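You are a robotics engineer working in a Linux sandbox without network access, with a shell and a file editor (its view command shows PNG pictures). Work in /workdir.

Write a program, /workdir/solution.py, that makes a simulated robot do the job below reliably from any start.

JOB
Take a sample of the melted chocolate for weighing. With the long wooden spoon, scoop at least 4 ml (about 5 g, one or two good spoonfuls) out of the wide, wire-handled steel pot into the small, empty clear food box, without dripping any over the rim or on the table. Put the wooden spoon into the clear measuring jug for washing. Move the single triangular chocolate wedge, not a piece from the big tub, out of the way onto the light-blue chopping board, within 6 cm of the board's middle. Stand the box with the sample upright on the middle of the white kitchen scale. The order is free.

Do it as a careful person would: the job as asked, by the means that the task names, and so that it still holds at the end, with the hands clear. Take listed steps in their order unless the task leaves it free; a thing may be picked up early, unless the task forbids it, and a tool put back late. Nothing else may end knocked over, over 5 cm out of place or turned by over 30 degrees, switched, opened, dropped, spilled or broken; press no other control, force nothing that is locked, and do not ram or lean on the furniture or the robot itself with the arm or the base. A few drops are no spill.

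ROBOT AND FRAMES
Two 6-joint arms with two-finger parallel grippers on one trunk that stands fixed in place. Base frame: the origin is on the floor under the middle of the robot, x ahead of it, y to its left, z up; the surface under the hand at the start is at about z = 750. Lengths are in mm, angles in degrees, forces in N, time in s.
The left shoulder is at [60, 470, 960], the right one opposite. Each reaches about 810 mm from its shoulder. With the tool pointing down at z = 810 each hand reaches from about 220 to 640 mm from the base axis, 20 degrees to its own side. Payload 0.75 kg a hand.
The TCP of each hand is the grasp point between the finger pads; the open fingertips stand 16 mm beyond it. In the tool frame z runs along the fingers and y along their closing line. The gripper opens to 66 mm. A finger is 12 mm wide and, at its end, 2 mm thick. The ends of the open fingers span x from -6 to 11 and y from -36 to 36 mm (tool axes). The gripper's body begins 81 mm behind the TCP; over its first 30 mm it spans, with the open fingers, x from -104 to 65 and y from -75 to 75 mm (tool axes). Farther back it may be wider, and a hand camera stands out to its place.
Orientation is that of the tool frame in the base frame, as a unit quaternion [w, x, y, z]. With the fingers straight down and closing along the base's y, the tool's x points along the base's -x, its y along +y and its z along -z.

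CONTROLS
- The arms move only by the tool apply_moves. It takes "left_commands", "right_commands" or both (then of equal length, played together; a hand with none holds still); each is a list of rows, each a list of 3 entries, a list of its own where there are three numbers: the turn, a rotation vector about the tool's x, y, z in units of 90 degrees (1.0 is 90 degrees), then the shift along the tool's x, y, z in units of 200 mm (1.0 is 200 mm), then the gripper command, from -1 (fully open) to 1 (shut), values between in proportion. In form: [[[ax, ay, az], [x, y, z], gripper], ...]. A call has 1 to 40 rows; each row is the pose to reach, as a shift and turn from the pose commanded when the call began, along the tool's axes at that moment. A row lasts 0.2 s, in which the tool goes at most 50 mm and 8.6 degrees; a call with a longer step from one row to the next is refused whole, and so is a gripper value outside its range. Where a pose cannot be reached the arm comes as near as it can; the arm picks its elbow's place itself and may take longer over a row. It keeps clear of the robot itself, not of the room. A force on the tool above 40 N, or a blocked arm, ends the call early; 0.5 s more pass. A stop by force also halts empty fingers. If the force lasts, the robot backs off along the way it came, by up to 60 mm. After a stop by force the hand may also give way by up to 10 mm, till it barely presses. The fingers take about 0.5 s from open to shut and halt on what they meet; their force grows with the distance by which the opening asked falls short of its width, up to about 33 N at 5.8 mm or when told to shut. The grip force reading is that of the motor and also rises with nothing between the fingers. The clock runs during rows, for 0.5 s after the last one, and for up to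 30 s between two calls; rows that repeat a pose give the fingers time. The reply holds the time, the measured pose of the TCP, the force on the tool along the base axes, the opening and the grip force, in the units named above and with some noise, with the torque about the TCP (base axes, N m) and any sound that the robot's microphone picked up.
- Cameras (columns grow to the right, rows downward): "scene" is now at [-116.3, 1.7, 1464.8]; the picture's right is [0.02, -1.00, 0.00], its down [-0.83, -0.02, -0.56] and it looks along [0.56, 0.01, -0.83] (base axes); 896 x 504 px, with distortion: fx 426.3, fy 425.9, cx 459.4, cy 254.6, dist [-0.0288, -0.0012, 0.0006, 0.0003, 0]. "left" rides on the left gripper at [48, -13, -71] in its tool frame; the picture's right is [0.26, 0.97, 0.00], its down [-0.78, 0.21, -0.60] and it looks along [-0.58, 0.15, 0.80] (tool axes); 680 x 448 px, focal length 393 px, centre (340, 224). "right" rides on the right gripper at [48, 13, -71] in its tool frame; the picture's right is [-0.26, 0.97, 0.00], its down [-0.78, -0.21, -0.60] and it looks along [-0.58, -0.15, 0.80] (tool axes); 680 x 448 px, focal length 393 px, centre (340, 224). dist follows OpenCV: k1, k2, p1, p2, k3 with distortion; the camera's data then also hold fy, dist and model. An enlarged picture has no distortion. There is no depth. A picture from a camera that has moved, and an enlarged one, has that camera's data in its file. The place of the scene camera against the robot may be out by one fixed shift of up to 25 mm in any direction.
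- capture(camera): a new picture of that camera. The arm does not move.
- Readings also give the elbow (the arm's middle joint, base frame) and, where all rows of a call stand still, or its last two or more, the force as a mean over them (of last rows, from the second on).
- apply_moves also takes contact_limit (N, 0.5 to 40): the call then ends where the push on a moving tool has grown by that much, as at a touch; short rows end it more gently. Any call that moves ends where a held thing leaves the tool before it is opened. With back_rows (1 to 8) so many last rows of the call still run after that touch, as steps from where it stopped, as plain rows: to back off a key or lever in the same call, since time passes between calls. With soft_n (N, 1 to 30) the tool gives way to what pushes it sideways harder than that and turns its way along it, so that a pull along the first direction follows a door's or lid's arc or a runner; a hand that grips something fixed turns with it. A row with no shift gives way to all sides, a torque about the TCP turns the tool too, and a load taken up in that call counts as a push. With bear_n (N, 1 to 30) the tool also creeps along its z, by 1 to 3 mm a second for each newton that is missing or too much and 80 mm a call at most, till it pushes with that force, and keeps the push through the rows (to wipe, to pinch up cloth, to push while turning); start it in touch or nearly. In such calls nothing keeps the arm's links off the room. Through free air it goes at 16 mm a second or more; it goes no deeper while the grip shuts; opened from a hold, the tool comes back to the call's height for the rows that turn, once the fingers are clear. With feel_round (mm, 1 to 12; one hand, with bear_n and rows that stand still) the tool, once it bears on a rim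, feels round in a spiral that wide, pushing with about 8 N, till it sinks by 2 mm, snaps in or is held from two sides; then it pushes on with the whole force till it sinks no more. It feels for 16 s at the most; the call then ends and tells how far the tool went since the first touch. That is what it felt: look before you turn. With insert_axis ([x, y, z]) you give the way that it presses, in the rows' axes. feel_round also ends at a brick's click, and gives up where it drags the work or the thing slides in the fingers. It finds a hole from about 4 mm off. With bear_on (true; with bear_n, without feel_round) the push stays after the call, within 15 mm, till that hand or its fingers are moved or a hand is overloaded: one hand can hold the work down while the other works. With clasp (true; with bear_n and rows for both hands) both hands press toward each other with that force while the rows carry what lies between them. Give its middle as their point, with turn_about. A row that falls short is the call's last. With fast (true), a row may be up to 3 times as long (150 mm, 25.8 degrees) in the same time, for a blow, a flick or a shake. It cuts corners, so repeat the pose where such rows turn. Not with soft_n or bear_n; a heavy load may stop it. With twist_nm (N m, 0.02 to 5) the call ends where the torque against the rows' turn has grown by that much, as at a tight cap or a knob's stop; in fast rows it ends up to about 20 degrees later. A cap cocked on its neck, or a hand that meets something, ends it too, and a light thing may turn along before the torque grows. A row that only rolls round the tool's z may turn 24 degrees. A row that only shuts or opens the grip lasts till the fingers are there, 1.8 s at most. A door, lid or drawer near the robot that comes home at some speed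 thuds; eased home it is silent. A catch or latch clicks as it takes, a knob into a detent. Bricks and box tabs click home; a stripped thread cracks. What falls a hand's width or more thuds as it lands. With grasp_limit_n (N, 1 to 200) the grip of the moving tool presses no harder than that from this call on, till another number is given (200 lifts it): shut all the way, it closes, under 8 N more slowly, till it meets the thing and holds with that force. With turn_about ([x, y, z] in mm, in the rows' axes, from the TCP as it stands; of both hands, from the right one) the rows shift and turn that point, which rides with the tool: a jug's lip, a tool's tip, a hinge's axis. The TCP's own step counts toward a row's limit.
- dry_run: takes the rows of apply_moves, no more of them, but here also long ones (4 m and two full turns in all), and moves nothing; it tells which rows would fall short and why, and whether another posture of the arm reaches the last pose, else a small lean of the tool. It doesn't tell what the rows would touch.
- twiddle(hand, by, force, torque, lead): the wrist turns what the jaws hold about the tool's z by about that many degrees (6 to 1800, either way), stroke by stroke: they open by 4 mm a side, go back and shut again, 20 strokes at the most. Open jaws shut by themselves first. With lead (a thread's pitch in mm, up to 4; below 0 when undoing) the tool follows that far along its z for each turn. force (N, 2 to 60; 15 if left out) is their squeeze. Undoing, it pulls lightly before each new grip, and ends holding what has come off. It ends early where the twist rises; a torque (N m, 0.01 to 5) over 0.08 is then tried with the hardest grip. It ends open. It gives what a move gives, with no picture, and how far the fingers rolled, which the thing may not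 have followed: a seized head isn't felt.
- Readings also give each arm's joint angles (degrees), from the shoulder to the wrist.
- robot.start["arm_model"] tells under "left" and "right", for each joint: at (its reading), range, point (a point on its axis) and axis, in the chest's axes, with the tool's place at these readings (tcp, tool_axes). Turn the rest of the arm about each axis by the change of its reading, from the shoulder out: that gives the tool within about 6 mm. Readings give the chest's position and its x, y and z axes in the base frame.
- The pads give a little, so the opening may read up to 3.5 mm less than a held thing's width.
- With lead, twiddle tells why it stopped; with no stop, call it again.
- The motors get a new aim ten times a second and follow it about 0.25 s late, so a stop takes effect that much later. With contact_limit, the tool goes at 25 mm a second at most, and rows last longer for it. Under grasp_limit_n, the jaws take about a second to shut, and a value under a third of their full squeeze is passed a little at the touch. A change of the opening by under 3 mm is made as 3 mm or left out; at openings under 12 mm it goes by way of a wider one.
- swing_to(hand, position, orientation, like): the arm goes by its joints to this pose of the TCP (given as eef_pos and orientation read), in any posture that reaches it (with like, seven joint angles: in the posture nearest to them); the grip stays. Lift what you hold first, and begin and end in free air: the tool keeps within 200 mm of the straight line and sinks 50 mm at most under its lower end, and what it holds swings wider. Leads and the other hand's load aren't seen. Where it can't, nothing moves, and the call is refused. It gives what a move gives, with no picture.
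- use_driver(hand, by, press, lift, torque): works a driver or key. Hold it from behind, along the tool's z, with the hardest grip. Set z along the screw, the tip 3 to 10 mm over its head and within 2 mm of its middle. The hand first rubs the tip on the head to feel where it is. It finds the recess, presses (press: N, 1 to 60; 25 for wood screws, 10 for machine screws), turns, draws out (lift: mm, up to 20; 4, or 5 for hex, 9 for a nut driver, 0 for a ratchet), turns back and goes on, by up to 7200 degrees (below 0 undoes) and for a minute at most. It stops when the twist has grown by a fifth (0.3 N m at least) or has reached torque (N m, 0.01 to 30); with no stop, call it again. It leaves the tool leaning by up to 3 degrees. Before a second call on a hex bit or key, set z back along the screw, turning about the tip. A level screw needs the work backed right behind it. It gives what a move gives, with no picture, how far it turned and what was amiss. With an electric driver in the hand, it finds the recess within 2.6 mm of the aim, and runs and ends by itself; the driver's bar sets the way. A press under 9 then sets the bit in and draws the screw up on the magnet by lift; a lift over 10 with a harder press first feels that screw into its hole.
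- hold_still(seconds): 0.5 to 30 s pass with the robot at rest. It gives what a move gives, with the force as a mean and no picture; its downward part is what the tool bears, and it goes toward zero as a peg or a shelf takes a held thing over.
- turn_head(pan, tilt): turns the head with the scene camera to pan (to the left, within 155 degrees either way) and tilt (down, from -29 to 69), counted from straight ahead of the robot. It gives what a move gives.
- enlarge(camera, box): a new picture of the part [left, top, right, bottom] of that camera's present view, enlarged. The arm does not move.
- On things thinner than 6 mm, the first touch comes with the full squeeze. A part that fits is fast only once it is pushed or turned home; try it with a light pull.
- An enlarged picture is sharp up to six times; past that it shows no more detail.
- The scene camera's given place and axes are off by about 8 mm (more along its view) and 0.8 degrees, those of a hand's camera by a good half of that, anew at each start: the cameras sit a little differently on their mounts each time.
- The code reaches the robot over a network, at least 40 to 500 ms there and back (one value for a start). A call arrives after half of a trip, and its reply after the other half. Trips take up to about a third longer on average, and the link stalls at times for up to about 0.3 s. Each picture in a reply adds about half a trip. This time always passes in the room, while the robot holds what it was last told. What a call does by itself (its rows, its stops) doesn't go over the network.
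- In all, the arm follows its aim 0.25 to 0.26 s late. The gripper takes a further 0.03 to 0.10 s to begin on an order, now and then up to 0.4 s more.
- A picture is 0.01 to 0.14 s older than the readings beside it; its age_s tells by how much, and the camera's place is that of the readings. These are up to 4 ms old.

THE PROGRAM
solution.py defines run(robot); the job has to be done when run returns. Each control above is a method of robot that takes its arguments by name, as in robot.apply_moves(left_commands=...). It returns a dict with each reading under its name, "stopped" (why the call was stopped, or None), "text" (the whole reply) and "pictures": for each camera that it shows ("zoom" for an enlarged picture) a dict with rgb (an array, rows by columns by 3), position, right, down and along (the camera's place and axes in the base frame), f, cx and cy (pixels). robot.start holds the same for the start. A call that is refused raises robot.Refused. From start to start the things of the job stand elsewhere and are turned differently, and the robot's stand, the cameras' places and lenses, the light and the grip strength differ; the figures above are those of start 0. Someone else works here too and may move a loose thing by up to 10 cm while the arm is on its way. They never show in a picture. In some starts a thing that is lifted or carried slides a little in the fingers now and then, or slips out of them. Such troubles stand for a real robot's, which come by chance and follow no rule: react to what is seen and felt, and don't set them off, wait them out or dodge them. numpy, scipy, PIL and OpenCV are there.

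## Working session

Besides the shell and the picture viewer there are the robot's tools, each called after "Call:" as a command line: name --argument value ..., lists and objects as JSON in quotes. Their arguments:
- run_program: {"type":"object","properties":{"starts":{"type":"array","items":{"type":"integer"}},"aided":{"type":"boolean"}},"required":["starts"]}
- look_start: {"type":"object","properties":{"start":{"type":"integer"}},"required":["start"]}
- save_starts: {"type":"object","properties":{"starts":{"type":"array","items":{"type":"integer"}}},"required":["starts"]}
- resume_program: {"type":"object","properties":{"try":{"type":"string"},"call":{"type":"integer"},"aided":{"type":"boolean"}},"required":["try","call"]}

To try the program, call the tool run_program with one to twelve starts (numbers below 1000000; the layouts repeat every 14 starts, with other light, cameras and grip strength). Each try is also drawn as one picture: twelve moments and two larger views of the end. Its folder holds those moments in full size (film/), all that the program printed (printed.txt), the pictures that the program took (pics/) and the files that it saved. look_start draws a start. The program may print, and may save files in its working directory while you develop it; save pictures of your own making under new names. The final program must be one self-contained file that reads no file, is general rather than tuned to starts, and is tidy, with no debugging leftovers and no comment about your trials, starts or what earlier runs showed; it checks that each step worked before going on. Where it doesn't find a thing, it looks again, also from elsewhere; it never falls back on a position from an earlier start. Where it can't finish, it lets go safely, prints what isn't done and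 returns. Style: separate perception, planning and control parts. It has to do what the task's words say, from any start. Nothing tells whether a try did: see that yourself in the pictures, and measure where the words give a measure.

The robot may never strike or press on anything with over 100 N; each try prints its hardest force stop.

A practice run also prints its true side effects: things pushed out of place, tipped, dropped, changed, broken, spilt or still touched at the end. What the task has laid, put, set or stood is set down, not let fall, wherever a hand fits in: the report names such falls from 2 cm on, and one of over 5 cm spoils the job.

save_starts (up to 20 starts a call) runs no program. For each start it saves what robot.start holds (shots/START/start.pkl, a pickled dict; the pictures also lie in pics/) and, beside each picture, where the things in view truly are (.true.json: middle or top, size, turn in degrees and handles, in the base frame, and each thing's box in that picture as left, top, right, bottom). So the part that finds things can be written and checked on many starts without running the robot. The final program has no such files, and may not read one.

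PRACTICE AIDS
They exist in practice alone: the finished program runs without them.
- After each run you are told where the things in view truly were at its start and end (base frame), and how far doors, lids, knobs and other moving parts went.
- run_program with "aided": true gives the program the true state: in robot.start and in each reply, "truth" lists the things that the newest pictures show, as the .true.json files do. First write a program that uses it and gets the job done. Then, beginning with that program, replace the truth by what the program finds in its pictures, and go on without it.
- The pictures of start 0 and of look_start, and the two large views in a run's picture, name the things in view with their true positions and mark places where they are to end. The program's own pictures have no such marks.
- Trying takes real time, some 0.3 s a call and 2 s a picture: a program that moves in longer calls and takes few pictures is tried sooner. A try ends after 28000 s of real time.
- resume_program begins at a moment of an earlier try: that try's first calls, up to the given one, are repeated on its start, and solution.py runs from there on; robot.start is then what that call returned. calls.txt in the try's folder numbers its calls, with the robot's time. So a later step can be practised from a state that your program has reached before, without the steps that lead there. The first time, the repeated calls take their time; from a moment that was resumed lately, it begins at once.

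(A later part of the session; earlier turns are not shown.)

```bash
cd /workdir; cat dev/hook.py dev/replay.py dev/simplan.py dev/lib2.py dev/mont.py dev/deep.py dev/exp2.py; ls runs; nproc; free -g
```

```text
# ==== development hook ====
import sys, pickle as _pk, time as _tm, traceback as _tb
np.set_printoptions(precision=1, suppress=True, linewidth=220)
class _Log:
    def __init__(s, robot): s._r = robot; s.start = robot.start; s.Refused = robot.Refused; s.truth = {}; s.t = 0; s.n = 0; s.pics = []; s._note(robot.start)
    def _note(s, r):
        for t in r.get('truth', []) or []: s.truth[t['name'] + ('' if 'centre' in t else '_top')] = t
        if 'time_s' in r: s.t = r['time_s']
        s.pics = (s.pics + list((r.get('pictures') or {}).values()))[-2:]
        for l in r.get('text', '').split('\n'):
            if 'sound' in l or 'heard' in l or 'short' in l: _say('   >>', l[:200], log=s)
    def __getattr__(s, k):
        f = getattr(s._r, k)
        def g(**kw):
            r = f(**kw); s.n += 1; s._note(r); _REC.append((k, kw, _slim(r)))
            sd = 'left' if 'left_commands' in kw or kw.get('hand') == 'left' else 'right'
            if 'time_s' in r: open('log.txt', 'a').write(f"{s.n} {s.t} {k} {sd} rows {len(kw.get(sd + '_commands', []))} {({a: b for a, b in kw.items() if 'commands' not in a and a not in ('position', 'orientation', 'like', 'hand')})} p {r[sd + '_eef_pos']} F {r[sd + '_force']} w {r[sd + '_gripper_width']} {r[sd + '_finger_force']} {r['stopped'] or ''} | {' '.join(l for l in r['text'].splitlines() if not l.startswith(('left', 'right', 'chest', 'head', 'time', 'truth')))[:260]}\n")
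            return r
        return g
_L = None; _REC = []; _J = []; _S = []
def _slim(r): return dict(r, pictures={c: {a: b for a, b in p.items() if a != 'rgb'} for c, p in (r.get('pictures') or {}).items()})
def _wrap(cls, name, after, before=None):
    f = getattr(cls, name)
    def g(s, *a, **k):
        b = before(s, *a, **k) if before else None
        r = f(s, *a, **k); after(s, b if before else r, *a, **k); return r
    setattr(cls, name, g)
def _wrapf(name, after):
    f = globals()[name]
    def g(*a, **k):
        r = f(*a, **k); after(r, *a, **k); return r
    globals()[name] = g
def _say(*a, log=None): l = log or _L; print(f'[{l.n} {l.t:.0f}s]', *a, file=open('say.txt', 'a'))
def _tr(name): t = _L.truth.get(name, {}); return (t.get('centre'), t.get('yaw'), t.get('tilt')) if t else ''
_wrap(Job, '__init__', lambda s, r, *a: _J.append(s))
_wrapf('camera_error', lambda r, *a, **k: _S.append(round(r[1], 2)))
_wrapf('held_spoon', lambda r, *a, **k: _S.append(round(r.score, 2)))
_wrapf('puddle_area', lambda r, *a: _say('PUDDLE', r))
_wrapf('leaning_spoon_score', lambda r, *a: _say('LEANING', round(r, 2)))
_wrap(Scene, 'align', lambda s, r, arm, thing, *a: _say('align', arm.side, thing.name, _S[-2:], 'tool-read', arm.tool.at - arm.reading.at, to_rotvec(arm.tool.axes @ arm.reading.axes.T)))
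_wrap(Scene, 'find', lambda s, r, th, *a, **k: _say('find', th.name, r.at, round(r.yaw), _tr(th.name)))
_wrap(Eyes, 'set_up_side', lambda s, r, *a, **k: _say('side', _S[-2:]))
_wrap(Arm, 'touch_down', lambda s, r, *a: _say('touch', s.side, s.reading.at, 'tool', s.tool.at))
_wrap(Handler, 'take', lambda s, r, th, *a, **k: _say('took', th.name, 'w', s.arm.width, 'q', s.arm.joints.round(), 'tool in thing', s.arm.in_hand.inverse().at, 'z', s.arm.in_hand.inverse().axes[:, 2].round(2).tolist(), _tr(th.name)))
def _true_pot():
    t = _L.truth['melting pot']; return t['centre'] + turn(2, t['yaw']) @ [0, 37, 0]
def _look(s, b, vessel, *a, **k):
    exp, n = b; now = s.spoon(); tip = lambda p: p.point(SPOON_TIP, 0, 6); rel = attitude(now.yaw).T @ (tip(now) - s.things[vessel].at)
    extra = ''
    if 'wooden spoon' in _L.truth:
        t = _L.truth['wooden spoon']; off = (s.things[POT].at - _true_pot()) * [1, 1, 0]
        extra = f"err {now.point(0, 0, 8) - off - t['centre']} true tilt {t['tilt']}"
    _say('look', vessel.name[-3:], _S[n:], 'surprise', tip(now) - tip(exp), 'tip', rel, f'pitch {now.pitch:.1f} tilt {np.degrees(np.arccos(now.axes[2, 2])):.0f}', extra, 'hold', s.arm.belief.state[9:].round())
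_wrap(Sampler, 'look_at_spoon', _look, lambda s, *a: (s.spoon(), len(_S)))
_wrap(Handler, 'set_down', lambda s, b, t: _say('set down', t.at, 'was', b), lambda s, t: _tr(s.arm.held.name))
_rec = Job.recover
def _recover(s): _say('TROUBLE', repr(sys.exc_info()[1]), [f.name for f in _tb.extract_tb(sys.exc_info()[2]) if f.name not in ('g', '<lambda>', 'attempt', 'step')], {k[-5:]: _tr(k) for k in ('wooden spoon', 'chocolate wedge', 'food box', 'measuring jug', 'melting pot')}); _rec(s)
Job.recover = _recover
_run = run
def run(robot):
    global _L
    _L = _Log(robot); t0 = _tm.time()
    try: _run(_L)
    except Exception: _tb.print_exc()
    try:
        sc = _J[0].scene; sc.table_views(); sc.eyes.area(sc.things[SCALE].at, (125, 100), 60)
    finally:
        _pk.dump((_slim(robot.start), _REC), open('calls.pkl', 'wb'))
        _say('end', f'{_tm.time() - t0:.0f}s real')
"""usage: replay.py rundir [hooks]; runs the built solution against the recorded replies"""
import sys,pickle,glob,os,numpy as np
from PIL import Image
class Diverged(BaseException): pass
class Replay:
    class Refused(Exception): pass
    def __init__(s,d):
        s.start,s.calls=pickle.load(open(d+'/calls.pkl','rb')); s.files=[f for f in sorted(glob.glob(d+'/pics/*.png')) if not os.path.basename(f).startswith('000')]
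        s.k=0; fi=0
        for k,kw,r in s.calls:
            for c,p in r['pictures'].items(): p['file']=s.files[fi]; fi+=1
    def __getattr__(s,name):
        def g(**kw):
            # pictures keep the sequence in step; extra or missing moves are skipped over
            pic=name in('capture','enlarge')
            while s.k<len(s.calls) and pic and s.calls[s.k][0] not in('capture','enlarge'): s.k+=1
            if s.k>=len(s.calls): raise Diverged('end')
            k,kw0,r=s.calls[s.k]
            if pic:
                if k!=name or kw0['camera']!=kw['camera']: raise Diverged(f'{s.k} {k} {kw0} vs {name} {kw}')
                s.k+=1; return dict(r,pictures={c:dict(p,rgb=np.array(Image.open(p['file']).convert('RGB'))) for c,p in r['pictures'].items()})
            if k in('capture','enlarge'): return next(r for k,_,r in s.calls[s.k::-1] if 'left_eef_pos' in r)
            s.k+=1; return r
        return g
if __name__=='__main__':
    d=os.path.abspath(sys.argv[1]); src=open('/workdir/solution.py').read()+''.join(open(f'/workdir/dev/{h}.py').read() for h in sys.argv[2:])
    os.makedirs('/tmp/rp',exist_ok=True); os.chdir('/tmp/rp'); os.system('rm -f *'); g={'__name__':'x'}
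    import types; m=types.ModuleType('x'); sys.modules['x']=m; exec(compile(src,'solution.py','exec'),m.__dict__)
    try: m.run(Replay(d))
    except Diverged as e: print('diverged',e)
    print(open('say.txt').read())
"""kinematic dry run of the planning on all layouts with a perfect robot and perfect sight"""
import sys,time,glob,pickle
exec(open('/workdir/solution.py').read().split('# ==== dev')[0]); np.set_printoptions(precision=1,suppress=True,linewidth=200)
ns={}; exec(open('/workdir/dev/ps.py').read().split("def true_pose")[1].split('def draw')[0].join(['def true_pose','']),globals())
import json
def quat(R): x,y,z,w=Rotation.from_matrix(R).as_quat(); return [w,x,y,z]
class Bot:
    class Refused(Exception): pass
    def __init__(s):
        s.p={'left':Pose(np.array([261.7,125.7,1081.4]),FINGERS_DOWN),'right':Pose(np.array([276.,-88.9,1081]),FINGERS_DOWN)}; s.w={'left':66,'right':66}; s.start=s.rep(); s.t=0; s.hold=10; s.trace=[]
    def rep(s):
        r={'stopped':None,'text':''}
        for k in s.p: r[k+'_eef_pos']=s.p[k].at; r[k+'_orientation']=quat(s.p[k].axes); r[k+'_gripper_width']=s.w[k]
        return r
    def apply_moves(s,**kw):
        for k in s.p:
            if k+'_commands' in kw:
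                rows=kw[k+'_commands']; s.t+=0.2*len(rows)+0.7; p0=s.p[k]
                for r in rows: s.p[k]=p0@Pose(np.array(r[1])*200,from_rotvec(np.array(r[0])*90)); s.trace.append((k,s.p[k]))
                s.w[k]=max((1-rows[-1][2])*33,s.hold)
        return s.rep()
    def swing_to(s,**k): return s.rep()
JOINT_LAG[:]=0
def truth(start):
    for f in (f'/workdir/shots/{start}/pics/000_scene.true.json',): return json.load(open(f))['things']
def dry(start,edit=None,quiet=False):
    T=truth(start); b=Bot(); j=Job(b); sc=j.scene; P,S=j.porter,j.sampler; sc.things.update({sh:true_pose(T,sh) for sh in(SCALE,BOARD,BOX,POT,JUG,SPOON,WEDGE)})
    if edit: edit(sc.things)
    sc.find=lambda t:sc.things[t]; sc.check_still=lambda *a,**k:None; sc.align=lambda *a:None; S.look_at_spoon=lambda *a,**k:None; sc.eyes.set_up_side=lambda *a:None
    sc.eyes.area=lambda *a:None; sc.eyes.from_hand_among=lambda *a:(None,None); globals()['puddle_area']=lambda *a:0
    Arm.touch_down=lambda s,f:s.follow([sc.things[SPOON]@G[0].tool]); Arm.ease_off=lambda s:None; Arm.observe=lambda *a:None; G=[None]; out=[]
    def wrap_take(h):
        tk=h.take
        def take(th,g):
            G[0]=g; b.hold={WEDGE:48,SPOON:11,BOX:3}[th]; tk(th,g); z=g.tool.axes[:,2]; out.append(f"{th.name[-5:]}[{g.tool.at[0]:.0f},{g.tool.at[1]:.0f} z{z[0]:.2f},{z[1]:.2f}]")
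        h.take=take
    wrap_take(P); wrap_take(S); sc.park(sc.left); sc.park(sc.right); t0=time.time()
    def looks(): list(sc.outlooks(SPOON))
    def away():
        n=len(b.trace); sc.park(sc.right); jug=sc.things[JUG]; a=attitude(S.lean_bearing); L=Linkage('right'); tools=stack([p for _,p in b.trace[n:]])
        balls=np.concatenate([L.balls(L.joints(tools)),carried(finger_balls(36),tools)],1).reshape(-1,4); gaps=[]
        for d in range(-60,61,20):
            a=attitude(S.lean_bearing+d)
            for u in (-45,-24):
                tip=jug.at+a@[u,0,6]; ax=unit(jug.at+a@[53,0,144]-tip); pts=tip+np.arange(150,300,10)[:,None]*ax
                gaps.append((np.linalg.norm(balls[:,None,:3]-pts,axis=2)-balls[:,3:]-6).min())
        out.append(f'gap {min(gaps):.0f}')
    ok=True
    for f in (looks,P.move_wedge,lambda:sc.park(sc.left),S.add_spoonful,S.add_spoonful,S.spoon_to_jug,away,lambda:sc.park(sc.left),P.weigh_box,lambda:sc.park(sc.left)):
        n=len(b.trace)
        try: f()
        except Trouble as e: out.append(f'FAIL {f.__name__} {e}'); ok=False; break
        if len(b.trace)>n and f.__name__!='<lambda>':
            k=b.trace[-1][0]; q=Linkage(k).joints(stack([p for kk,p in b.trace[n:] if kk==k])); out.append(f'{f.__name__[:6]}:{q[:,4].min():.0f}-{q[:,4].max():.0f}')
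    if not quiet: print(start,f'{b.t:.0f}s cpu {time.time()-t0:.0f}s',*out)
    return ok,out
if __name__=='__main__':
    for s in range(14): dry(s)
import sys, json, glob, os, pickle, numpy as np, cv2
from PIL import Image
import types
m=types.ModuleType('sol'); sys.modules['sol']=m
exec(compile(''.join(open(f'/workdir/src/{n}.py').read() for n in ('a_base','b_see','c_plan','d_control')),'sol','exec'),m.__dict__)
globals().update({k:v for k,v in m.__dict__.items() if not k.startswith('__')})
np.set_printoptions(precision=2, suppress=True, linewidth=200)
def load(f):
    d=json.load(open(f.replace('.png','.json'))); d['rgb']=np.array(Image.open(f).convert('RGB')); return d
import sys
from PIL import Image
# usage: mont.py out cols cellw files...
out=sys.argv[1]; cols=int(sys.argv[2]); w=int(sys.argv[3]); fs=sys.argv[4:]
ims=[Image.open(f).convert('RGB') for f in fs]
ims=[i.resize((w,int(i.height*w/i.width))) if i.width>=i.height else i.resize((int(i.width*w/i.height),w)) for i in ims]
from PIL import ImageDraw
rows=[ims[i:i+cols] for i in range(0,len(ims),cols)]
H=sum(max(i.height for i in r) for r in rows); W=max(sum(i.width for i in r) for r in rows)
m=Image.new('RGB',(W,H)); y=0;k=0
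d=ImageDraw.Draw(m)
for r in rows:
    x=0
    for i in r:
        m.paste(i,(x,y)); d.text((x+3,y+3),fs[k].split('/')[-1],fill=(255,255,0)); x+=i.width;k+=1
    y+=max(i.height for i in r)
m.save(out)

_g = Sampler.guide
def _guide(s, poses, step):
    _g(s, poses, step); now = s.spoon(); f = lambda p: attitude(now.yaw).T @ (p.point(SPOON_TIP, 0, 6) - s.things[POT].at); tip = f(now)
    if tip[2] < 30 or len(poses) > 3: _say('deep', tip, round(now.pitch, 1), 'plan', f(poses[-1]), round(poses[-1].pitch), 'lag', s.arm.lag[:, 1:3].T.ravel())
Sampler.guide = _guide
def _run(robot):
    job = Job(robot); sc = job.scene; s = job.sampler; sc.survey(); sc.watch_from_side(); s.take_spoon(); pot = sc.things[POT]
    OUT = ((41, 35, 21), (42, 47, 14), (42, 60, 7), (42, 74, 3))
    trials = [(((31, 13, 36),), 0, ((38, 22, 29),) + OUT),
              (((31, 13, 36),), 3, ((38, 22, 29),) + OUT),
              (((31, 9, 36),), 0, ((38, 22, 29),) + OUT),
              (((38, 22, 29), (43, 22, 26)), 0, ((44, 35, 19),) + OUT[1:]),
              (((24, 6, 42),), 0, ((30, 28, 40), (38, 42, 21)) + OUT[1:]),
              (((31, 11, 36), (37, 12, 31)), 0, ((42, 21, 26), (44, 35, 19)) + OUT[1:]),
              (((31, 4, 36),), 0, ((38, 22, 29),) + OUT)]
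    for k, (down, dwell, up) in enumerate(trials):
        if k == 0: yaw = s.go_over_pot(); s.look_at_spoon(POT)
        s.guide(tip_way(pot, yaw, DIP[:2]), 12.0); s.look_at_spoon(POT)
        s.guide(tip_way(pot, yaw, DIP[1:3] + down), 7.0)
        if dwell: s.arm.wait(dwell)
        v = sc.eyes.area(pot.at, (110, 160), 100); t = _L.truth['wooden spoon']; now = s.spoon()
        _say('TRIAL', k, down, 'est tip', attitude(yaw).T @ (now.point(SPOON_TIP, 0, 6) - pot.at), round(now.pitch, 1), 'est centre z', round(now.point(0, 0, 8)[2], 1), 'true', t['centre'], t['tilt'], 'pot', _tr('melting pot'))
        s.guide(tip_way(pot, yaw, up), 5.0)
        v2 = sc.eyes.area(pot.at + [30, 0, 0], (75, 75), 80)
        cv2.imwrite(f't{k}a.png', v.rgb.astype(np.uint8)[..., ::-1]); cv2.imwrite(f't{k}b.png', v2.rgb.astype(np.uint8)[..., ::-1])
        if k < len(trials) - 1: w = [spoon_by(SPOON_BOWL, pot.at + [0, 0, 92], yaw, p, -r) for p, r in ((5, 0), (20, 65))]; s.guide(w, 12.0); s.arm.wait(2); s.guide(w[:1], 12.0)
002_start0
003_start0
004_start0
005_start0
006_start0
007_start0
007_start1
008_start0
009_start0
010_start0
011_start0
011_start2
011_start3
011_start9
012_start14
012_start15
012_start16
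012_start17
012_start18
012_start19
012_start20
012_start21
012_start22
012_start23
012_start24
012_start25
013_start14
014_start14
014_start16
015_start16
016_start16
017_start16
018_start15
018_start16
019_start15
020_start15
020_start26
021_start14
021_start20
021_start25
022_start15
023_start15
2
               total        used        free      shared  buff/cache   available
Mem:               3           0           3           0           0           3
Swap:              0           0           0
```

```bash
cd /workdir; cat runs/021_start14/say.txt | cut -c1-260 | head -40; ls runs/021_start14/pics | grep png | sed -n 1,40p | tr '\n' ' '
```

```text
[8 10s] find chopping board [604.1 171.4 750. ] -3 ([608.0, 175.0, 754.0], -93.0, 0)
[9 10s] find chocolate wedge [377.4 257.1 768. ] 0 ([381.0, 243.0, 779.0], -90.0, 0)
[12 24s] align left chocolate wedge [1.1, 1.18] tool-read [5.8 6.  1.7] [ 3.1 -1.3 -3.4]
[15 27s] align left chocolate wedge [1.17, 1.1] tool-read [4.7 5.4 1.3] [ 3.3 -1.2 -3.7]
[18 32s] took chocolate wedge w 48.4 q [ 45.  19. 131. -64.  19. 105.] tool in thing [-7.8 -6.9 19.8] z [0.47, -0.03, -0.88] ([382.0, 241.0, 780.0], -90.0, 0)
[25 42s] set down [593.6 177.1 758. ] was ([592.0, 161.0, 795.0], -87.0, 3)
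[27 48s] find chopping board [601.1 172.  750. ] -4 ([605.0, 175.0, 754.0], -94.0, 0)
[28 48s] find chocolate wedge [587.8 177.2 758. ] 3 ([592.0, 162.0, 769.0], -88.0, 0)
[32 54s] side [0.92, 1.01]
[33 54s] find wooden spoon [ 370.4 -222.3  750. ] 0 ([370.0, -230.0, 758.0], 0.0, 0)
[36 60s] align right wooden spoon [0.71, 1.3] tool-read [ 1.6 11.6  1.9] [ 2.4 -0.5  0.7]
[40 66s] align right wooden spoon [0.99, 1.26] tool-read [-0.2 12.3  0.8] [ 1.7 -0.8  0.9]
[42 70s] align right wooden spoon [0.98, 1.19] tool-read [-1.4 12.4  0.6] [ 1.3 -0.8  1.1]
[47 78s] touch right [ 305.7 -233.4  770.2] tool [ 303.8 -220.7  770.6]
[55 85s] took wooden spoon w 11.2 q [ 55.  23. 124. -31.  39.  79.] tool in thing [-62.9   1.6  18.9] z [0.28, -0.17, -0.95] ([370.0, -236.0, 758.0], 0.0, 5)
[60 92s] look pot [0.9, 0.78, 1.22, 0.86] surprise [-22.   18.1   1.5] tip [ 28.5  19.2 133.3] pitch -5.1 tilt 7 err [-12.5  -0.7  18. ] true tilt 25 hold [ 9. -0. 11. -9. -6. -5.]
[63 98s] look pot [0.61, 0.67, 0.79, 0.77] surprise [-33.6 -54.5  -0.6] tip [-18.6 -32.8  64.3] pitch 50.9 tilt 52 err [-30.5  -7.   38.6] true tilt 59 hold [40.  0. -9. -9. 10. -0.]
[67 107s] TROUBLE Trouble('the melting pot has been moved') ['add_spoonful', 'scoop', 'look_at_spoon', 'check_still'] {'spoon': ([381.0, -129.0, 824.0], 31.0, 22), 'wedge': ([592.0, 162.0, 769.0], -88.0, 0), 'd box': ([350.0, 72.0, 780.0], 175.0, 0), 'g jug': 
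[74 119s] TROUBLE Trouble('the melting pot has been moved') ['add_spoonful', 'scoop', 'look_at_spoon', 'check_still'] {'spoon': ([446.0, -128.0, 826.0], 37.0, 29), 'wedge': ([592.0, 162.0, 769.0], -88.0, 0), 'd box': ([350.0, 72.0, 780.0], 175.0, 0), 'g jug': 
[80 130s] TROUBLE Trouble('the melting pot has been moved') ['add_spoonful', 'scoop', 'look_at_spoon', 'check_still'] {'spoon': ([502.0, -121.0, 828.0], 39.0, 32), 'wedge': ([592.0, 162.0, 769.0], -88.0, 0), 'd box': ([350.0, 72.0, 780.0], 175.0, 0), 'g jug': 
[87 141s] TROUBLE Trouble('the melting pot has been moved') ['add_spoonful', 'scoop', 'look_at_spoon', 'check_still'] {'spoon': ([548.0, -108.0, 829.0], 39.0, 30), 'wedge': ([592.0, 162.0, 769.0], -88.0, 0), 'd box': ([350.0, 72.0, 780.0], 175.0, 0), 'g jug': 
[93 152s] TROUBLE Trouble('the melting pot has been moved') ['add_spoonful', 'scoop', 'look_at_spoon', 'check_still'] {'spoon': ([581.0, -87.0, 836.0], 14.0, 29), 'wedge': ([592.0, 162.0, 769.0], -88.0, 0), 'd box': ([350.0, 72.0, 780.0], 175.0, 0), 'g jug': (
[99 163s] TROUBLE Trouble('the melting pot has been moved') ['add_spoonful', 'scoop', 'look_at_spoon', 'check_still'] {'spoon': ([624.0, -88.0, 846.0], 23.0, 35), 'wedge': ([592.0, 162.0, 769.0], -88.0, 0), 'd box': ([350.0, 72.0, 780.0], 175.0, 0), 'g jug': (
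[105 173s] look pot [0.65, 0.83] surprise [ 0.  -0.4 -0.3] tip [ 35.5  -1.7 100.1] pitch -1.4 tilt 1 err [-68.  -10.1   6.4] true tilt 36 hold [ 34.  -0. -46. -26.  49.   6.]
[108 178s] TROUBLE Trouble('the spoon is not to be seen in the hand') ['add_spoonful', 'scoop', 'look_at_spoon'] {'spoon': ([648.0, -59.0, 887.0], 24.0, 52), 'wedge': ([592.0, 162.0, 769.0], -88.0, 0), 'd box': ([350.0, 72.0, 780.0], 175.0, 0), 'g jug': ([366.
[115 189s] look pot [0.5, 0.73, 0.84, 0.73] surprise [-33.5  14.1 -22.7] tip [ 25.7  25.9 132.2] pitch 10.7 tilt 21 err [-70.2 -28.3  15.8] true tilt 36 hold [ 22.  -2. -39. -57.  58.  -2.]
[118 195s] TROUBLE Trouble('the spoon is not to be seen in the hand') ['add_spoonful', 'scoop', 'look_at_spoon'] {'spoon': ([653.0, -38.0, 907.0], 17.0, 63), 'wedge': ([592.0, 162.0, 769.0], -88.0, 0), 'd box': ([350.0, 72.0, 780.0], 175.0, 0), 'g jug': ([366.
[127 210s] look jug [0.33, 0.73, 1.02, 0.67] surprise [  0.9 -98.9  62.7] tip [ 71.  -70.2 247.9] pitch -9.5 tilt 21 err [-51.3  37.8  28.1] true tilt 48 hold [-16.  -2. -36. -16.  68.   1.]
[131 218s] look jug [0.81, 0.95] surprise [38.7 32.2 27.9] tip [ 49.1  20.  190.2] pitch 51.1 tilt 51 err [-40.9  -3.3  49.7] true tilt 57 hold [-14.  -1. -37. -11.  53.   1.]
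[137 232s] LEANING 0.37
[148 263s] TROUBLE Trouble('the wooden spoon is not to be seen') ['spoon_to_jug', 'take_spoon', 'find'] {'spoon': ([375.0, -336.0, 902.0], 24.0, 22), 'wedge': ([592.0, 162.0, 769.0], -88.0, 0), 'd box': ([350.0, 72.0, 780.0], 175.0, 0), 'g jug': ([366.0, -355.
[159 296s] TROUBLE Trouble('the wooden spoon is not to be seen') ['spoon_to_jug', 'take_spoon', 'find'] {'spoon': ([375.0, -336.0, 902.0], 24.0, 22), 'wedge': ([592.0, 162.0, 769.0], -88.0, 0), 'd box': ([350.0, 72.0, 780.0], 175.0, 0), 'g jug': ([366.0, -355.
[167 319s] find wooden spoon [647.9  42.5 750. ] 1 ([375.0, -336.0, 902.0], 24.0, 22)
[167 319s] TROUBLE Trouble('no free way to free the spoon') ['spoon_to_jug', 'take_spoon', 'spoon_shift', 'easiest'] {'spoon': ([375.0, -336.0, 902.0], 24.0, 22), 'wedge': ([592.0, 162.0, 769.0], -88.0, 0), 'd box': ([350.0, 72.0, 780.0], 175.0, 0), 'g jug': (
[178 353s] TROUBLE Trouble('the wooden spoon is not to be seen') ['spoon_to_jug', 'take_spoon', 'find'] {'spoon': ([375.0, -336.0, 902.0], 24.0, 22), 'wedge': ([592.0, 162.0, 769.0], -88.0, 0), 'd box': ([350.0, 72.0, 780.0], 175.0, 0), 'g jug': ([366.0, -355.
[181 353s] find chopping board [601.1 172.1 750. ] -4 ([605.0, 175.0, 754.0], -94.0, 0)
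[182 353s] find chocolate wedge [587.8 177.1 758. ] 3 ([592.0, 162.0, 769.0], -88.0, 0)
[183 353s] find kitchen scale [358.8 257.1 750. ] 0 ([360.0, 250.0, 759.0], -90.0, 0)
[184 353s] find food box [350.4  78.2 750. ] 176 ([350.0, 72.0, 780.0], 175.0, 0)
[188 373s] align left food box [1.08, 1.05] tool-read [3.3 6.  0.1] [ 2.7 -0.8 -3.7]
000_left.png 000_right.png 000_scene.png 005_scene.png 006_zoom.png 007_zoom.png 008_zoom.png 009_zoom.png 011_zoom.png 014_zoom.png 015_left.png 018_left.png 026_zoom.png 034_zoom.png 035_zoom.png 038_zoom.png 039_left.png 040_zoom.png 041_zoom.png 044_zoom.png 045_right.png 049_zoom.png 050_right.png 052_right.png 073_zoom.png 074_zoom.png 077_zoom.png 078_zoom.png 082_zoom.png 083_zoom.png 087_zoom.png 088_zoom.png 091_zoom.png 092_zoom.png 094_zoom.png 095_zoom.png 098_zoom.png 099_zoom.png 102_zoom.png 103_zoom.png 
```

```bash
cd /workdir; cat runs/021_start25/say.txt | cut -c1-240 | head -70
```

```text
[8 9s] find chopping board [587.4 224.9 750. ] -4 ([608.0, 225.0, 754.0], -93.0, 0)
[9 9s] find chocolate wedge [363.9 313.6 768. ] 0 ([381.0, 293.0, 779.0], -90.0, 0)
[12 23s] align left chocolate wedge [0.72, 1.14] tool-read [-14.8  27.5  -0.9] [2.  1.  0.8]
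[14 26s] align left chocolate wedge [0.9, 1.11] tool-read [-13.2  28.7  -1.1] [2.1 1.2 0.6]
[17 31s] took chocolate wedge w 51.1 q [ 46.  23. 123. -43.  42. 128.] tool in thing [-12.1  -1.6  19.5] z [0.32, 0.34, -0.88] ([385.0, 290.0, 779.0], -91.0, 0)
[24 41s] set down [576.5 230.  758. ] was ([594.0, 205.0, 798.0], -105.0, 1)
[26 46s] find chopping board [586.4 225.  750. ] -4 ([607.0, 225.0, 754.0], -94.0, 0)
[27 46s] find chocolate wedge [574.9 224.9 758. ] -16 ([593.0, 205.0, 769.0], -106.0, 0)
[31 51s] side [0.8, 0.91]
[32 51s] find wooden spoon [ 351.4 -166.4  750. ] 0 ([370.0, -180.0, 758.0], 0.0, 0)
[35 59s] align right wooden spoon [0.72, 1.3] tool-read [-20.6  18.    1.3] [2.9 0.6 1.8]
[39 64s] align right wooden spoon [0.91, 1.25] tool-read [-22.7  16.2  -0.5] [ 2.5 -0.   1.8]
[41 66s] align right wooden spoon [1.08, 1.19] tool-read [-23.1  15.1  -1.1] [ 1.8 -0.4  1.9]
[47 75s] touch right [ 423.2 -180.3  770.2] tool [ 400.4 -165.3  769.1]
[53 80s] took wooden spoon w 10.0 q [42. 43. 82. -9. 65. 48.] tool in thing [49.5  1.7 18.2] z [0.0, -0.17, -0.98] ([370.0, -180.0, 758.0], 0.0, 0)
[59 89s] set down [ 351.4 -136.4  750. ] was ([370.0, -180.0, 767.0], 0.0, 0)
[62 95s] find wooden spoon [ 358.7 -132.7  750. ] -25 ([377.0, -147.0, 758.0], -24.0, 0)
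[66 102s] align right wooden spoon [0.7, 1.29] tool-read [-29.2  16.7  -1.8] [2.1 0.7 2.3]
[70 108s] align right wooden spoon [0.81, 1.26] tool-read [-29.5  16.   -1.6] [2.1 0.6 2.1]
[72 112s] align right wooden spoon [0.87, 1.23] tool-read [-30.   15.7  -1.5] [1.8 0.6 2. ]
[77 120s] touch right [ 346.  -128.4  770.7] tool [ 315.9 -112.7  769.3]
[88 129s] took wooden spoon w 10.8 q [ 57.  31. 107. -28.  36. 107.] tool in thing [-46.9  -1.6  19.3] z [0.28, 0.17, -0.95] ([378.0, -144.0, 758.0], -25.0, 0)
[93 138s] look pot [1.19, 0.96] surprise [ 6.5  2.1 -0.2] tip [ 41.   -4.3 142.7] pitch -0.6 tilt 4 err [-1.9 -0.4  1.2] true tilt 2 hold [-4. -0. -0. -3.  1.  1.]
[96 143s] look pot [1.2, 1.12] surprise [ 0.3 -0.1 -0.3] tip [30.4 -2.1 69.4] pitch 35.8 tilt 36 err [-0.2  0.5 -0.6] true tilt 36 hold [-4. -0. -0. -5.  1.  1.]
[100 150s] look pot [1.18, 1.04] surprise [ 3.8  1.2 13.8] tip [41.3 -2.3 72.3] pitch 1.1 tilt 1 err [0.5 2.  1.2] true tilt 3 hold [-4. -0. -0. -5. -1.  1.]
[105 157s] look pot [1.16, 1.02] surprise [-1.6  0.1  1.8] tip [39.9  0.7 87.4] pitch -2.0 tilt 2 err [-1.   1.6  1.1] true tilt 5 hold [-4. -0. -0. -5. -2.  1.]
[108 161s] look box [1.24, 1.12] surprise [  3.3  -0.4 -10.2] tip [ 31.6 -16.   94.4] pitch -0.3 tilt 1 err [-0.5  0.9  0.5] true tilt 4 hold [-3. -0. -0. -6.  0.  1.]
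[113 180s] look box [1.25, 1.15] surprise [-0.   0.2 -1.8] tip [ 29.5 -11.4  84.8] pitch -0.7 tilt 1 err [ 0.1  1.2 -0.2] true tilt 3 hold [-3. -0.  0. -7.  1.  1.]
[115 185s] PUDDLE 1738.0
[118 186s] look pot [1.19, 1.07] surprise [-1.5 -0.2 -2.3] tip [ 33.3  -0.  106. ] pitch -1.5 tilt 1 err [-0.6  0.9  0.2] true tilt 4 hold [-2. -0.  0. -7.  1.  1.]
[121 190s] look pot [1.23, 1.08] surprise [-2.8 -1.4  2.9] tip [28.2  1.6 79.3] pitch 35.4 tilt 35 err [ 0.1 -0.3 -0.4] true tilt 36 hold [-1. -1.  1. -7.  0.  1.]
[125 198s] look pot [1.26, 1.15] surprise [-0.5  2.1 -5.7] tip [43.4  2.1 67.6] pitch 4.6 tilt 5 err [-1.3  0.7  0.6] true tilt 6 hold [-1. -1.  1. -7.  2.  1.]
[130 206s] look pot [1.17, 1.08] surprise [ 0.9 -0.4 -1.4] tip [42.6  0.9 91.6] pitch -1.5 tilt 2 err [-0.4  0.9  0.5] true tilt 4 hold [-1. -1.  1. -7.  2.  1.]
[133 210s] look box [1.24, 1.16] surprise [  0.3   0.8 -12.8] tip [ 31.  -11.5  85. ] pitch 1.0 tilt 1 err [-0.  -0.1 -0.3] true tilt 5 hold [-3. -1.  1. -8.  4.  1.]
[139 230s] look box [1.23, 1.12] surprise [ 1.2 -0.2 -2.5] tip [ 31.3 -12.1  91.9] pitch -1.1 tilt 1 err [ 1.2  0.4 -0.9] true tilt 4 hold [-3. -1.  1. -8.  5.  1.]
[141 234s] PUDDLE 1631.5
[144 235s] look pot [1.24, 1.04] surprise [ -3.1   0.9 -23.1] tip [33.2  0.7 83.8] pitch 5.1 tilt 5 err [0.2 0.4 0. ] true tilt 6 hold [-1. -1.  2. -8. 12.  2.]
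[147 239s] look pot [1.19, 1.1] surprise [-1.7  0.4 -0.2] tip [30.4  4.3 73.3] pitch 35.4 tilt 35 err [ 0.8 -0.5 -0.4] true tilt 36 hold [-1. -1.  3. -8. 12.  1.]
[151 246s] look pot [1.18, 1.08] surprise [0.3 0.4 1.3] tip [42.3 -0.4 76.2] pitch 2.9 tilt 3 err [ 0.3  0.3 -0.2] true tilt 5 hold [-2. -1.  3. -8. 12.  2.]
[156 254s] look pot [1.16, 1.07] surprise [-1.2  0.6 -0.8] tip [41.   0.6 90.5] pitch -1.4 tilt 1 err [-0.5 -0.1  0.7] true tilt 4 hold [-1. -1.  3. -8. 12.  2.]
[159 258s] look box [1.23, 1.16] surprise [ 3.5 -0.8  1.1] tip [ 31.7 -13.6  99. ] pitch -2.2 tilt 2 err [0.9 0.8 0.2] true tilt 5 hold [-0. -1.  3. -8. 13.  2.]
[164 277s] look box [1.23, 1.15] surprise [-0.4  0.2 -0.5] tip [ 28.2 -10.4  91.6] pitch -1.5 tilt 2 err [ 0.9  1.6 -0.4] true tilt 5 hold [-0. -1.  3. -8. 13.  2.]
[166 282s] PUDDLE 1627.0
[169 282s] look pot [1.17, 1.19] surprise [-0.6 -0.4 -3.1] tip [ 34.4  -0.3 105.2] pitch -1.3 tilt 1 err [0.3 0.7 0.9] true tilt 5 hold [-0. -1.  3. -8. 13.  2.]
[172 287s] look pot [1.25, 1.09] surprise [ 0.3 -0.9  0.4] tip [29.5  1.9 74.5] pitch 35.4 tilt 35 err [ 1.   0.7 -1.3] true tilt 36 hold [ 0. -1.  3. -8. 13.  2.]
[176 294s] look pot [1.21, 1.11] surprise [ 0.1  1.  -2.2] tip [43.3  0.3 73. ] pitch 3.6 tilt 4 err [ 0.2 -0.1  0.2] true tilt 6 hold [ 0. -1.  4. -8. 14.  2.]
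[181 302s] look pot [1.27, 1.09] surprise [ -1.   -0.2 -23.7] tip [41.1 -0.3 69.2] pitch 5.0 tilt 5 err [-0.6  0.3  0.3] true tilt 6 hold [ 0. -1.  4. -7. 21.  2.]
[184 306s] look box [1.18, 1.19] surprise [ 3.5 -0.5 -0.1] tip [30.3  8.3 97.6] pitch -2.2 tilt 2 err [ 0.4  1.1 -0.1] true tilt 5 hold [ 0. -1.  4. -7. 21.  2.]
[189 325s] look box [1.19, 1.26] surprise [-0.2  0.5  0.2] tip [29.6 11.  91.9] pitch -1.7 tilt 2 err [-0.   1.7 -0.4] true tilt 4 hold [ 0. -1.  4. -8. 21.  2.]
[191 331s] PUDDLE 1633.5
[194 332s] look pot [1.16, 1.07] surprise [ 0.9 -2.9 -3.6] tip [ 34.2  -1.7 105.1] pitch -1.2 tilt 1 err [-0.8  1.5  1. ] true tilt 5 hold [ 0. -1.  4. -7. 22.  2.]
[197 336s] look pot [1.22, 1.09] surprise [ 2.5 -2.7  0.6] tip [28.3 -1.8 71.7] pitch 35.7 tilt 36 err [ 0.2  0.4 -0.4] true tilt 36 hold [ 1. -1.  5. -7. 21.  2.]
[199 343s] TROUBLE Trouble('the right arm was stopped: stopped in row 8 (right hand): the held thing left the tool; the commanded pose is now the measured one') ['add_spoonful', 'scoop', 'guide', 'follow', 'follow_joints', 'send'] {'spoon':
[207 352s] find wooden spoon [577.3  86.  750. ] -179 ([352.0, -85.0, 804.0], 39.0, 21)
[207 352s] TROUBLE Trouble('no free way to free the spoon') ['add_spoonful', 'take_spoon', 'spoon_shift', 'easiest'] {'spoon': ([352.0, -85.0, 804.0], 39.0, 21), 'wedge': ([593.0, 205.0, 769.0], -106.0, 0), 'd box': ([361.0, 132.0, 780.0], 
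[210 352s] find wooden spoon [577.4  86.  750. ] -179 ([352.0, -85.0, 804.0], 39.0, 21)
[210 352s] TROUBLE Trouble('no free way to free the spoon') ['add_spoonful', 'take_spoon', 'spoon_shift', 'easiest'] {'spoon': ([352.0, -85.0, 804.0], 39.0, 21), 'wedge': ([593.0, 205.0, 769.0], -106.0, 0), 'd box': ([361.0, 132.0, 780.0], 
[213 352s] find wooden spoon [577.7  85.9 750. ] -179 ([352.0, -85.0, 804.0], 39.0, 21)
[213 352s] TROUBLE Trouble('no free way to free the spoon') ['add_spoonful', 'take_spoon', 'spoon_shift', 'easiest'] {'spoon': ([352.0, -85.0, 804.0], 39.0, 21), 'wedge': ([593.0, 205.0, 769.0], -106.0, 0), 'd box': ([361.0, 132.0, 780.0], 
[216 352s] find wooden spoon [577.2  85.9 750. ] -179 ([352.0, -85.0, 804.0], 39.0, 21)
[216 352s] TROUBLE Trouble('no free way to free the spoon') ['spoon_to_jug', 'take_spoon', 'spoon_shift', 'easiest'] {'spoon': ([352.0, -85.0, 804.0], 39.0, 21), 'wedge': ([593.0, 205.0, 769.0], -106.0, 0), 'd box': ([361.0, 132.0, 780.0], 
[219 352s] find wooden spoon [576.9  85.9 750. ] -179 ([352.0, -85.0, 804.0], 39.0, 21)
[219 352s] TROUBLE Trouble('no free way to free the spoon') ['spoon_to_jug', 'take_spoon', 'spoon_shift', 'easiest'] {'spoon': ([352.0, -85.0, 804.0], 39.0, 21), 'wedge': ([593.0, 205.0, 769.0], -106.0, 0), 'd box': ([361.0, 132.0, 780.0], 
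[222 352s] find wooden spoon [577.1  85.9 750. ] -179 ([352.0, -85.0, 804.0], 39.0, 21)
[222 352s] TROUBLE Trouble('no free way to free the spoon') ['spoon_to_jug', 'take_spoon', 'spoon_shift', 'easiest'] {'spoon': ([352.0, -85.0, 804.0], 39.0, 21), 'wedge': ([593.0, 205.0, 769.0], -106.0, 0), 'd box': ([361.0, 132.0, 780.0], 
[225 352s] find wooden spoon [577.5  85.9 750. ] -179 ([352.0, -85.0, 804.0], 39.0, 21)
[225 352s] TROUBLE Trouble('no free way to free the spoon') ['spoon_to_jug', 'take_spoon', 'spoon_shift', 'easiest'] {'spoon': ([352.0, -85.0, 804.0], 39.0, 21), 'wedge': ([593.0, 205.0, 769.0], -106.0, 0), 'd box': ([361.0, 132.0, 780.0], 
[228 352s] find wooden spoon [577.3  85.9 750. ] -179 ([352.0, -85.0, 804.0], 39.0, 21)
[228 352s] TROUBLE Trouble('no free way to free the spoon') ['spoon_to_jug', 'take_spoon', 'spoon_shift', 'easiest'] {'spoon': ([352.0, -85.0, 804.0], 39.0, 21), 'wedge': ([593.0, 205.0, 769.0], -106.0, 0), 'd box': ([361.0, 132.0, 780.0], 
[232 438s] find chopping board [586.4 224.8 750. ] -4 ([607.0, 225.0, 754.0], -94.0, 0)
```

```bash
cd /workdir; python3 dev/mont.py /tmp/m.png 3 600 runs/021_start14/pics/052_right.png runs/021_start14/pics/073_zoom.png runs/021_start14/pics/074_zoom.png runs/021_start14/pics/077_zoom.png runs/021_start14/pics/078_zoom.png runs/021_start14/pics/082_zoom.png; sed -n 40,66p runs/021_start14/log.txt | cut -c1-230
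```

```text
65 107.0 apply_moves right rows 15 {} p [322.3, -169.6, 848.7] F [9.0, 12.6, -6.9] w 11.1 30.5  | 
68 110.5 apply_moves right rows 2 {} p [322.0, -169.8, 849.1] F [7.5, 11.1, -7.6] w 10.9 29.8  | 
69 111.2 apply_moves right rows 1 {} p [321.5, -170.1, 848.9] F [3.3, 0.4, -9.8] w 10.9 30.1  | 
72 118.9 apply_moves right rows 6 {} p [392.1, -176.6, 855.8] F [-4.4, -3.4, 5.5] w 10.9 29.8  | 
75 122.2 apply_moves right rows 2 {} p [392.6, -176.7, 855.4] F [-4.5, -3.1, 4.4] w 10.9 30.1  | 
78 130.1 apply_moves right rows 4 {} p [450.6, -171.8, 861.0] F [-10.5, -7.9, 6.0] w 11.1 29.7  | 
81 133.0 apply_moves right rows 2 {} p [452.0, -171.8, 860.8] F [-8.2, -7.0, 5.5] w 11.1 29.5  | 
82 133.7 apply_moves right rows 1 {} p [452.1, -171.8, 860.8] F [-0.8, -1.8, -7.3] w 11.1 30.3  | 
85 140.8 apply_moves right rows 4 {} p [495.9, -157.8, 864.7] F [-10.7, -7.5, 6.2] w 11.2 30.0  | 
88 144.2 apply_moves right rows 2 {} p [497.1, -157.5, 864.8] F [-8.4, -6.0, 6.4] w 11.2 30.1  | 
91 152.0 apply_moves right rows 7 {} p [509.6, -109.6, 863.9] F [-7.7, -11.6, 4.4] w 10.9 30.6  | 
94 155.1 apply_moves right rows 2 {} p [510.1, -109.1, 864.2] F [-5.3, -9.1, 4.0] w 10.9 29.7  | 
97 163.1 apply_moves right rows 6 {} p [554.1, -121.7, 864.5] F [-7.5, -6.3, 6.4] w 10.9 29.9  | 
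100 165.9 apply_moves right rows 2 {} p [554.9, -121.5, 864.8] F [-4.5, -4.6, 5.0] w 10.9 29.8  | 
103 172.9 apply_moves right rows 1 {} p [556.0, -120.9, 861.8] F [-1.7, -0.5, -8.0] w 10.9 29.5  | 
106 178.0 apply_moves right rows 14 {} p [585.5, -88.2, 937.2] F [-17.1, -15.5, -1.3] w 10.9 30.1  | 
109 179.6 apply_moves right rows 2 {} p [586.5, -87.5, 936.7] F [-15.6, -15.5, -1.6] w 10.9 30.1  | 
110 180.3 apply_moves right rows 1 {} p [586.8, -87.4, 944.6] F [-4.7, -4.3, -6.8] w 10.9 29.9  | 
113 189.2 apply_moves right rows 13 {} p [555.5, -117.0, 915.2] F [2.8, 0.8, 5.4] w 10.9 30.5  | 
116 194.8 apply_moves right rows 14 {} p [577.5, -63.1, 929.8] F [-12.3, -14.3, 3.0] w 10.9 29.9  | 
119 195.9 apply_moves right rows 2 {} p [577.9, -62.9, 930.9] F [-10.8, -11.5, 2.1] w 10.9 30.5  | 
120 196.7 apply_moves right rows 1 {} p [577.6, -63.3, 931.9] F [2.7, 4.3, -8.7] w 10.9 29.7  | 
124 208.6 apply_moves right rows 30 {} p [262.6, -359.7, 939.4] F [1.9, 3.7, 4.9] w 10.9 30.1  | 
125 209.9 apply_moves right rows 4 {} p [231.0, -389.9, 938.2] F [2.2, 4.1, 5.4] w 10.9 30.4  | 
128 217.6 apply_moves right rows 30 {} p [286.8, -354.3, 1077.2] F [-7.1, -4.3, -8.0] w 10.9 30.2  | 
129 218.3 apply_moves right rows 1 {} p [294.3, -354.9, 1080.8] F [-6.3, -4.6, -7.9] w 10.9 30.5  | 
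132 224.4 apply_moves right rows 24 {} p [312.1, -364.6, 927.4] F [-0.3, 1.9, 7.1] w 10.9 30.1  | 
```

View /tmp/m.png

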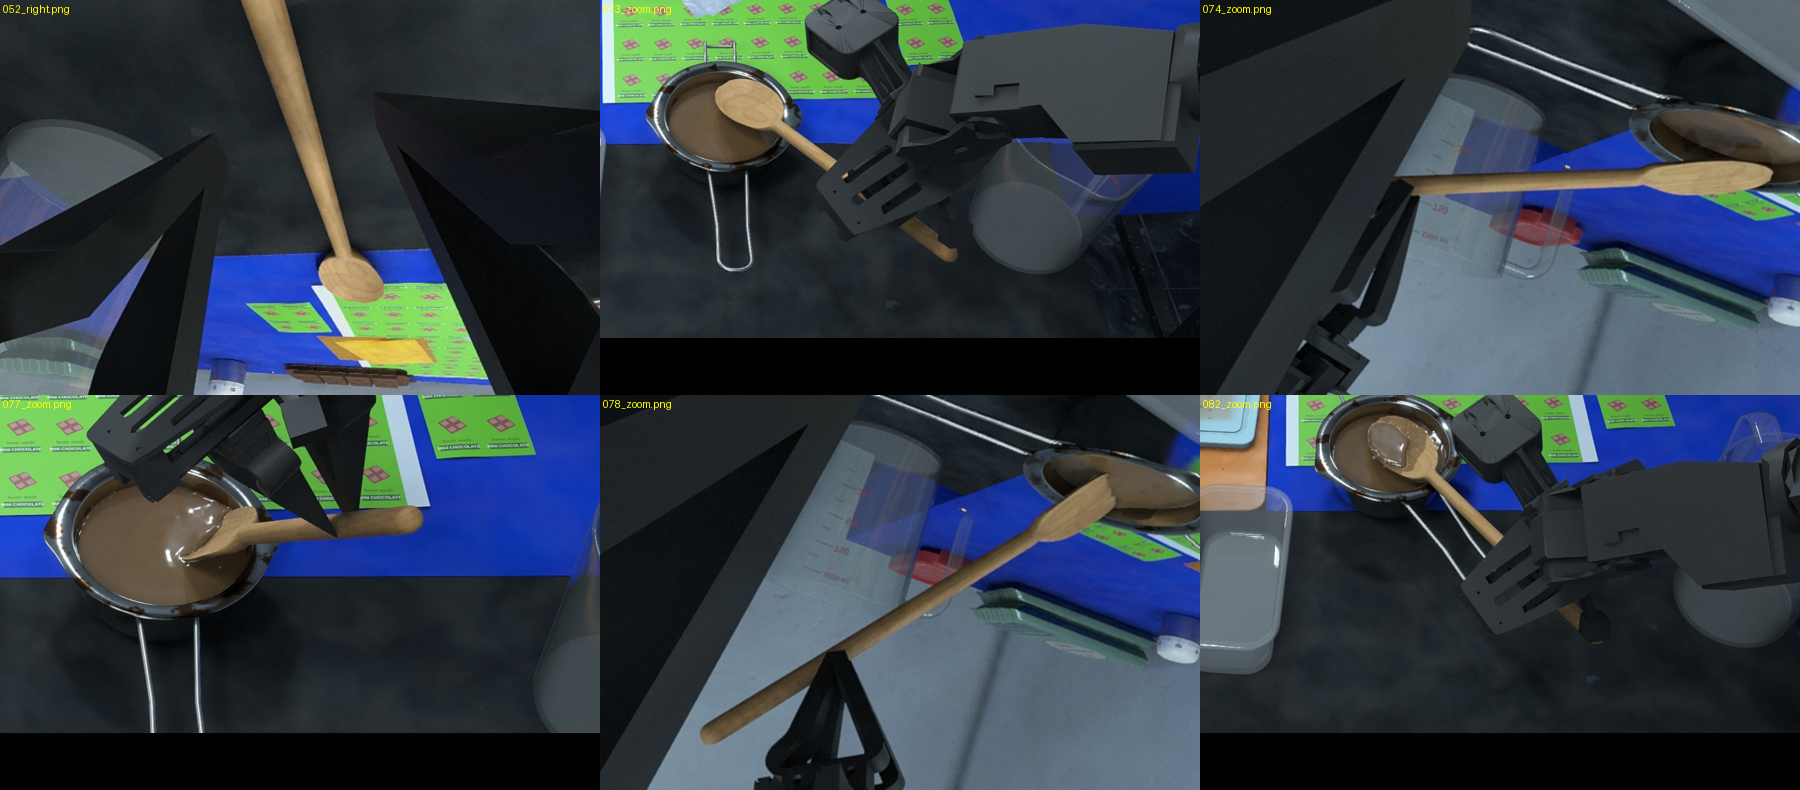

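```bash
cd /workdir; for d in runs/01[0134-9]_* runs/02*; do f=$d/say.txt; [ -f $f ] || f=$d/printed.txt; echo "== $d"; grep -h -E "took wooden" $f | cut -c1-150; grep -h -o -E "^\[[0-9]+ [0-9]+s\] look|hold \[.*\]" $f | paste - - | sed -E 's/\[[0-9]+ ([0-9]+)s\] look\thold/\1/; s/\. / /g; s/  */ /g' | tr '\n' ';' | cut -c1-700; echo; done 2>/dev/null | head -90
```

```text
== runs/010_start0

== runs/011_start0

== runs/011_start2

== runs/011_start3

== runs/011_start9

== runs/013_start14

== runs/014_start14

== runs/014_start16

== runs/015_start16

== runs/016_start16
[31 55s] took wooden spoon w 10.8 q [ 57.6  22.8 126.1 -45.   21.1  89.4] tool in thing [-51.6  -5.1  17.9] z [0.32, -0.02, -0.95] [371.0, -187.0, 758

== runs/017_start16
[37 65s] took wooden spoon w 11.1 q [ 55.7  28.4 112.7 -23.8  39.8  65.2] tool in thing [-45.8   1.7  18.1] z [0.21, -0.17, -0.96] ([370.0, -189.0, 75
[43 74s] look	[46 79s] look;[49 83s] look	;

== runs/018_start15

== runs/018_start16
[39 64s] took wooden spoon w 11.1 q [ 56.3  27.9 113.3 -24.4  39.8  65.9] tool in thing [-45.8   1.7  19.1] z [0.21, -0.17, -0.96] ([370.0, -190.0, 75
[45 73s] look	[48 77s] look;[51 81s] look	[64 94s] look;[77 107s] look	[89 120s] look;

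== runs/019_start15
[56 88s] took wooden spoon w 10.4 q [ 53.8  31.9 106.  -29.4  47.3  72. ] tool in thing [-62.9   1.6  19.6] z [0.28, -0.17, -0.95] ([420.0, -185.0, 75
[61 96s] look	[64 101s] look;[68 109s] look	[73 117s] look;[76 121s] look	[81 136s] look;[84 143s] look	[89 155s] look;[92 161s] look	;

== runs/020_start15

== runs/020_start26

== runs/021_start14
[55 85s] took wooden spoon w 11.2 q [ 55.  23. 124. -31.  39.  79.] tool in thing [-62.9   1.6  18.9] z [0.28, -0.17, -0.95] ([370.0, -236.0, 758.0], 
92 [ 9 -0 11 -9 -6 -5.];98 [40 0 -9 -9 10 -0.];173 [ 34 -0 -46 -26 49 6.];189 [ 22 -2 -39 -57 58 -2.];210 [-16 -2 -36 -16 68 1.];218 [-14 -1 -37 -11 53 1.];

== runs/021_start20

== runs/021_start25
[53 80s] took wooden spoon w 10.0 q [42. 43. 82. -9. 65. 48.] tool in thing [49.5  1.7 18.2] z [0.0, -0.17, -0.98] ([370.0, -180.0, 758.0], 0.0, 0)
[88 129s] took wooden spoon w 10.8 q [ 57.  31. 107. -28.  36. 107.] tool in thing [-46.9  -1.6  19.3] z [0.28, 0.17, -0.95] ([378.0, -144.0, 758.0], 
138 [-4 -0 -0 -3 1 1.];143 [-4 -0 -0 -5 1 1.];150 [-4 -0 -0 -5 -1 1.];157 [-4 -0 -0 -5 -2 1.];161 [-3 -0 -0 -6 0 1.];180 [-3 -0 0 -7 1 1.];186 [-2 -0 0 -7 1 1.];190 [-1 -1 1 -7 0 1.];198 [-1 -1 1 -7 2 1.];206 [-1 -1 1 -7 2 1.];210 [-3 -1 1 -8 4 1.];230 [-3 -1 1 -8 5 1.];235 [-1 -1 2 -8 12 2.];239 [-1 -1 3 -8 12 1.];246 [-2 -1 3 -8 12 2.];254 [-1 -1 3 -8 12 2.];258 [-0 -1 3 -8 13 2.];277 [-0 -1 3 -8 13 2.];282 [-0 -1 3 -8 13 2.];287 [ 0 -1 3 -8 13 2.];294 [ 0 -1 4 -8 14 2.];302 [ 0 -1 4 -7 21 2.];306 [ 0 -1 4 -7 21 2.];325 [ 0 -1 4 -8 21 2.];332 [ 0 -1 4 -7 22 2.];336 [ 1 -1 5 -7 21 2.];

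== runs/022_start15
[34 57s] took wooden spoon w 11.2 q [ 54.  32. 106. -29.  47.  72.] tool in thing [-62.9   1.6  17.6] z [0.28, -0.17, -0.95] ([420.0, -183.0, 758.0], 
65 [-0 0 1 -3 -1 0.];70 [ 0 0 3 -4 -1 1.];

== runs/023_start15
[35 57s] took wooden spoon w 11.2 q [ 54.  32. 106. -30.  47.  72.] tool in thing [-62.9   1.6  17.7] z [0.28, -0.17, -0.95] ([420.0, -185.0, 758.0], 
65 [ 0 0 0 -3 -1 0.];70 [ 0 0 2 -5 -1 1.];94 [ 0 0 2 -5 -2 1.];122 [ 1 0 2 -5 -3 1.];147 [ 1 0 2 -5 -4 1.];170 [ 1 0 2 -5 -4 1.];196 [ 1 0 2 -5 -5 1.];220 [ 1 0 2 -5 -5 1.];
```

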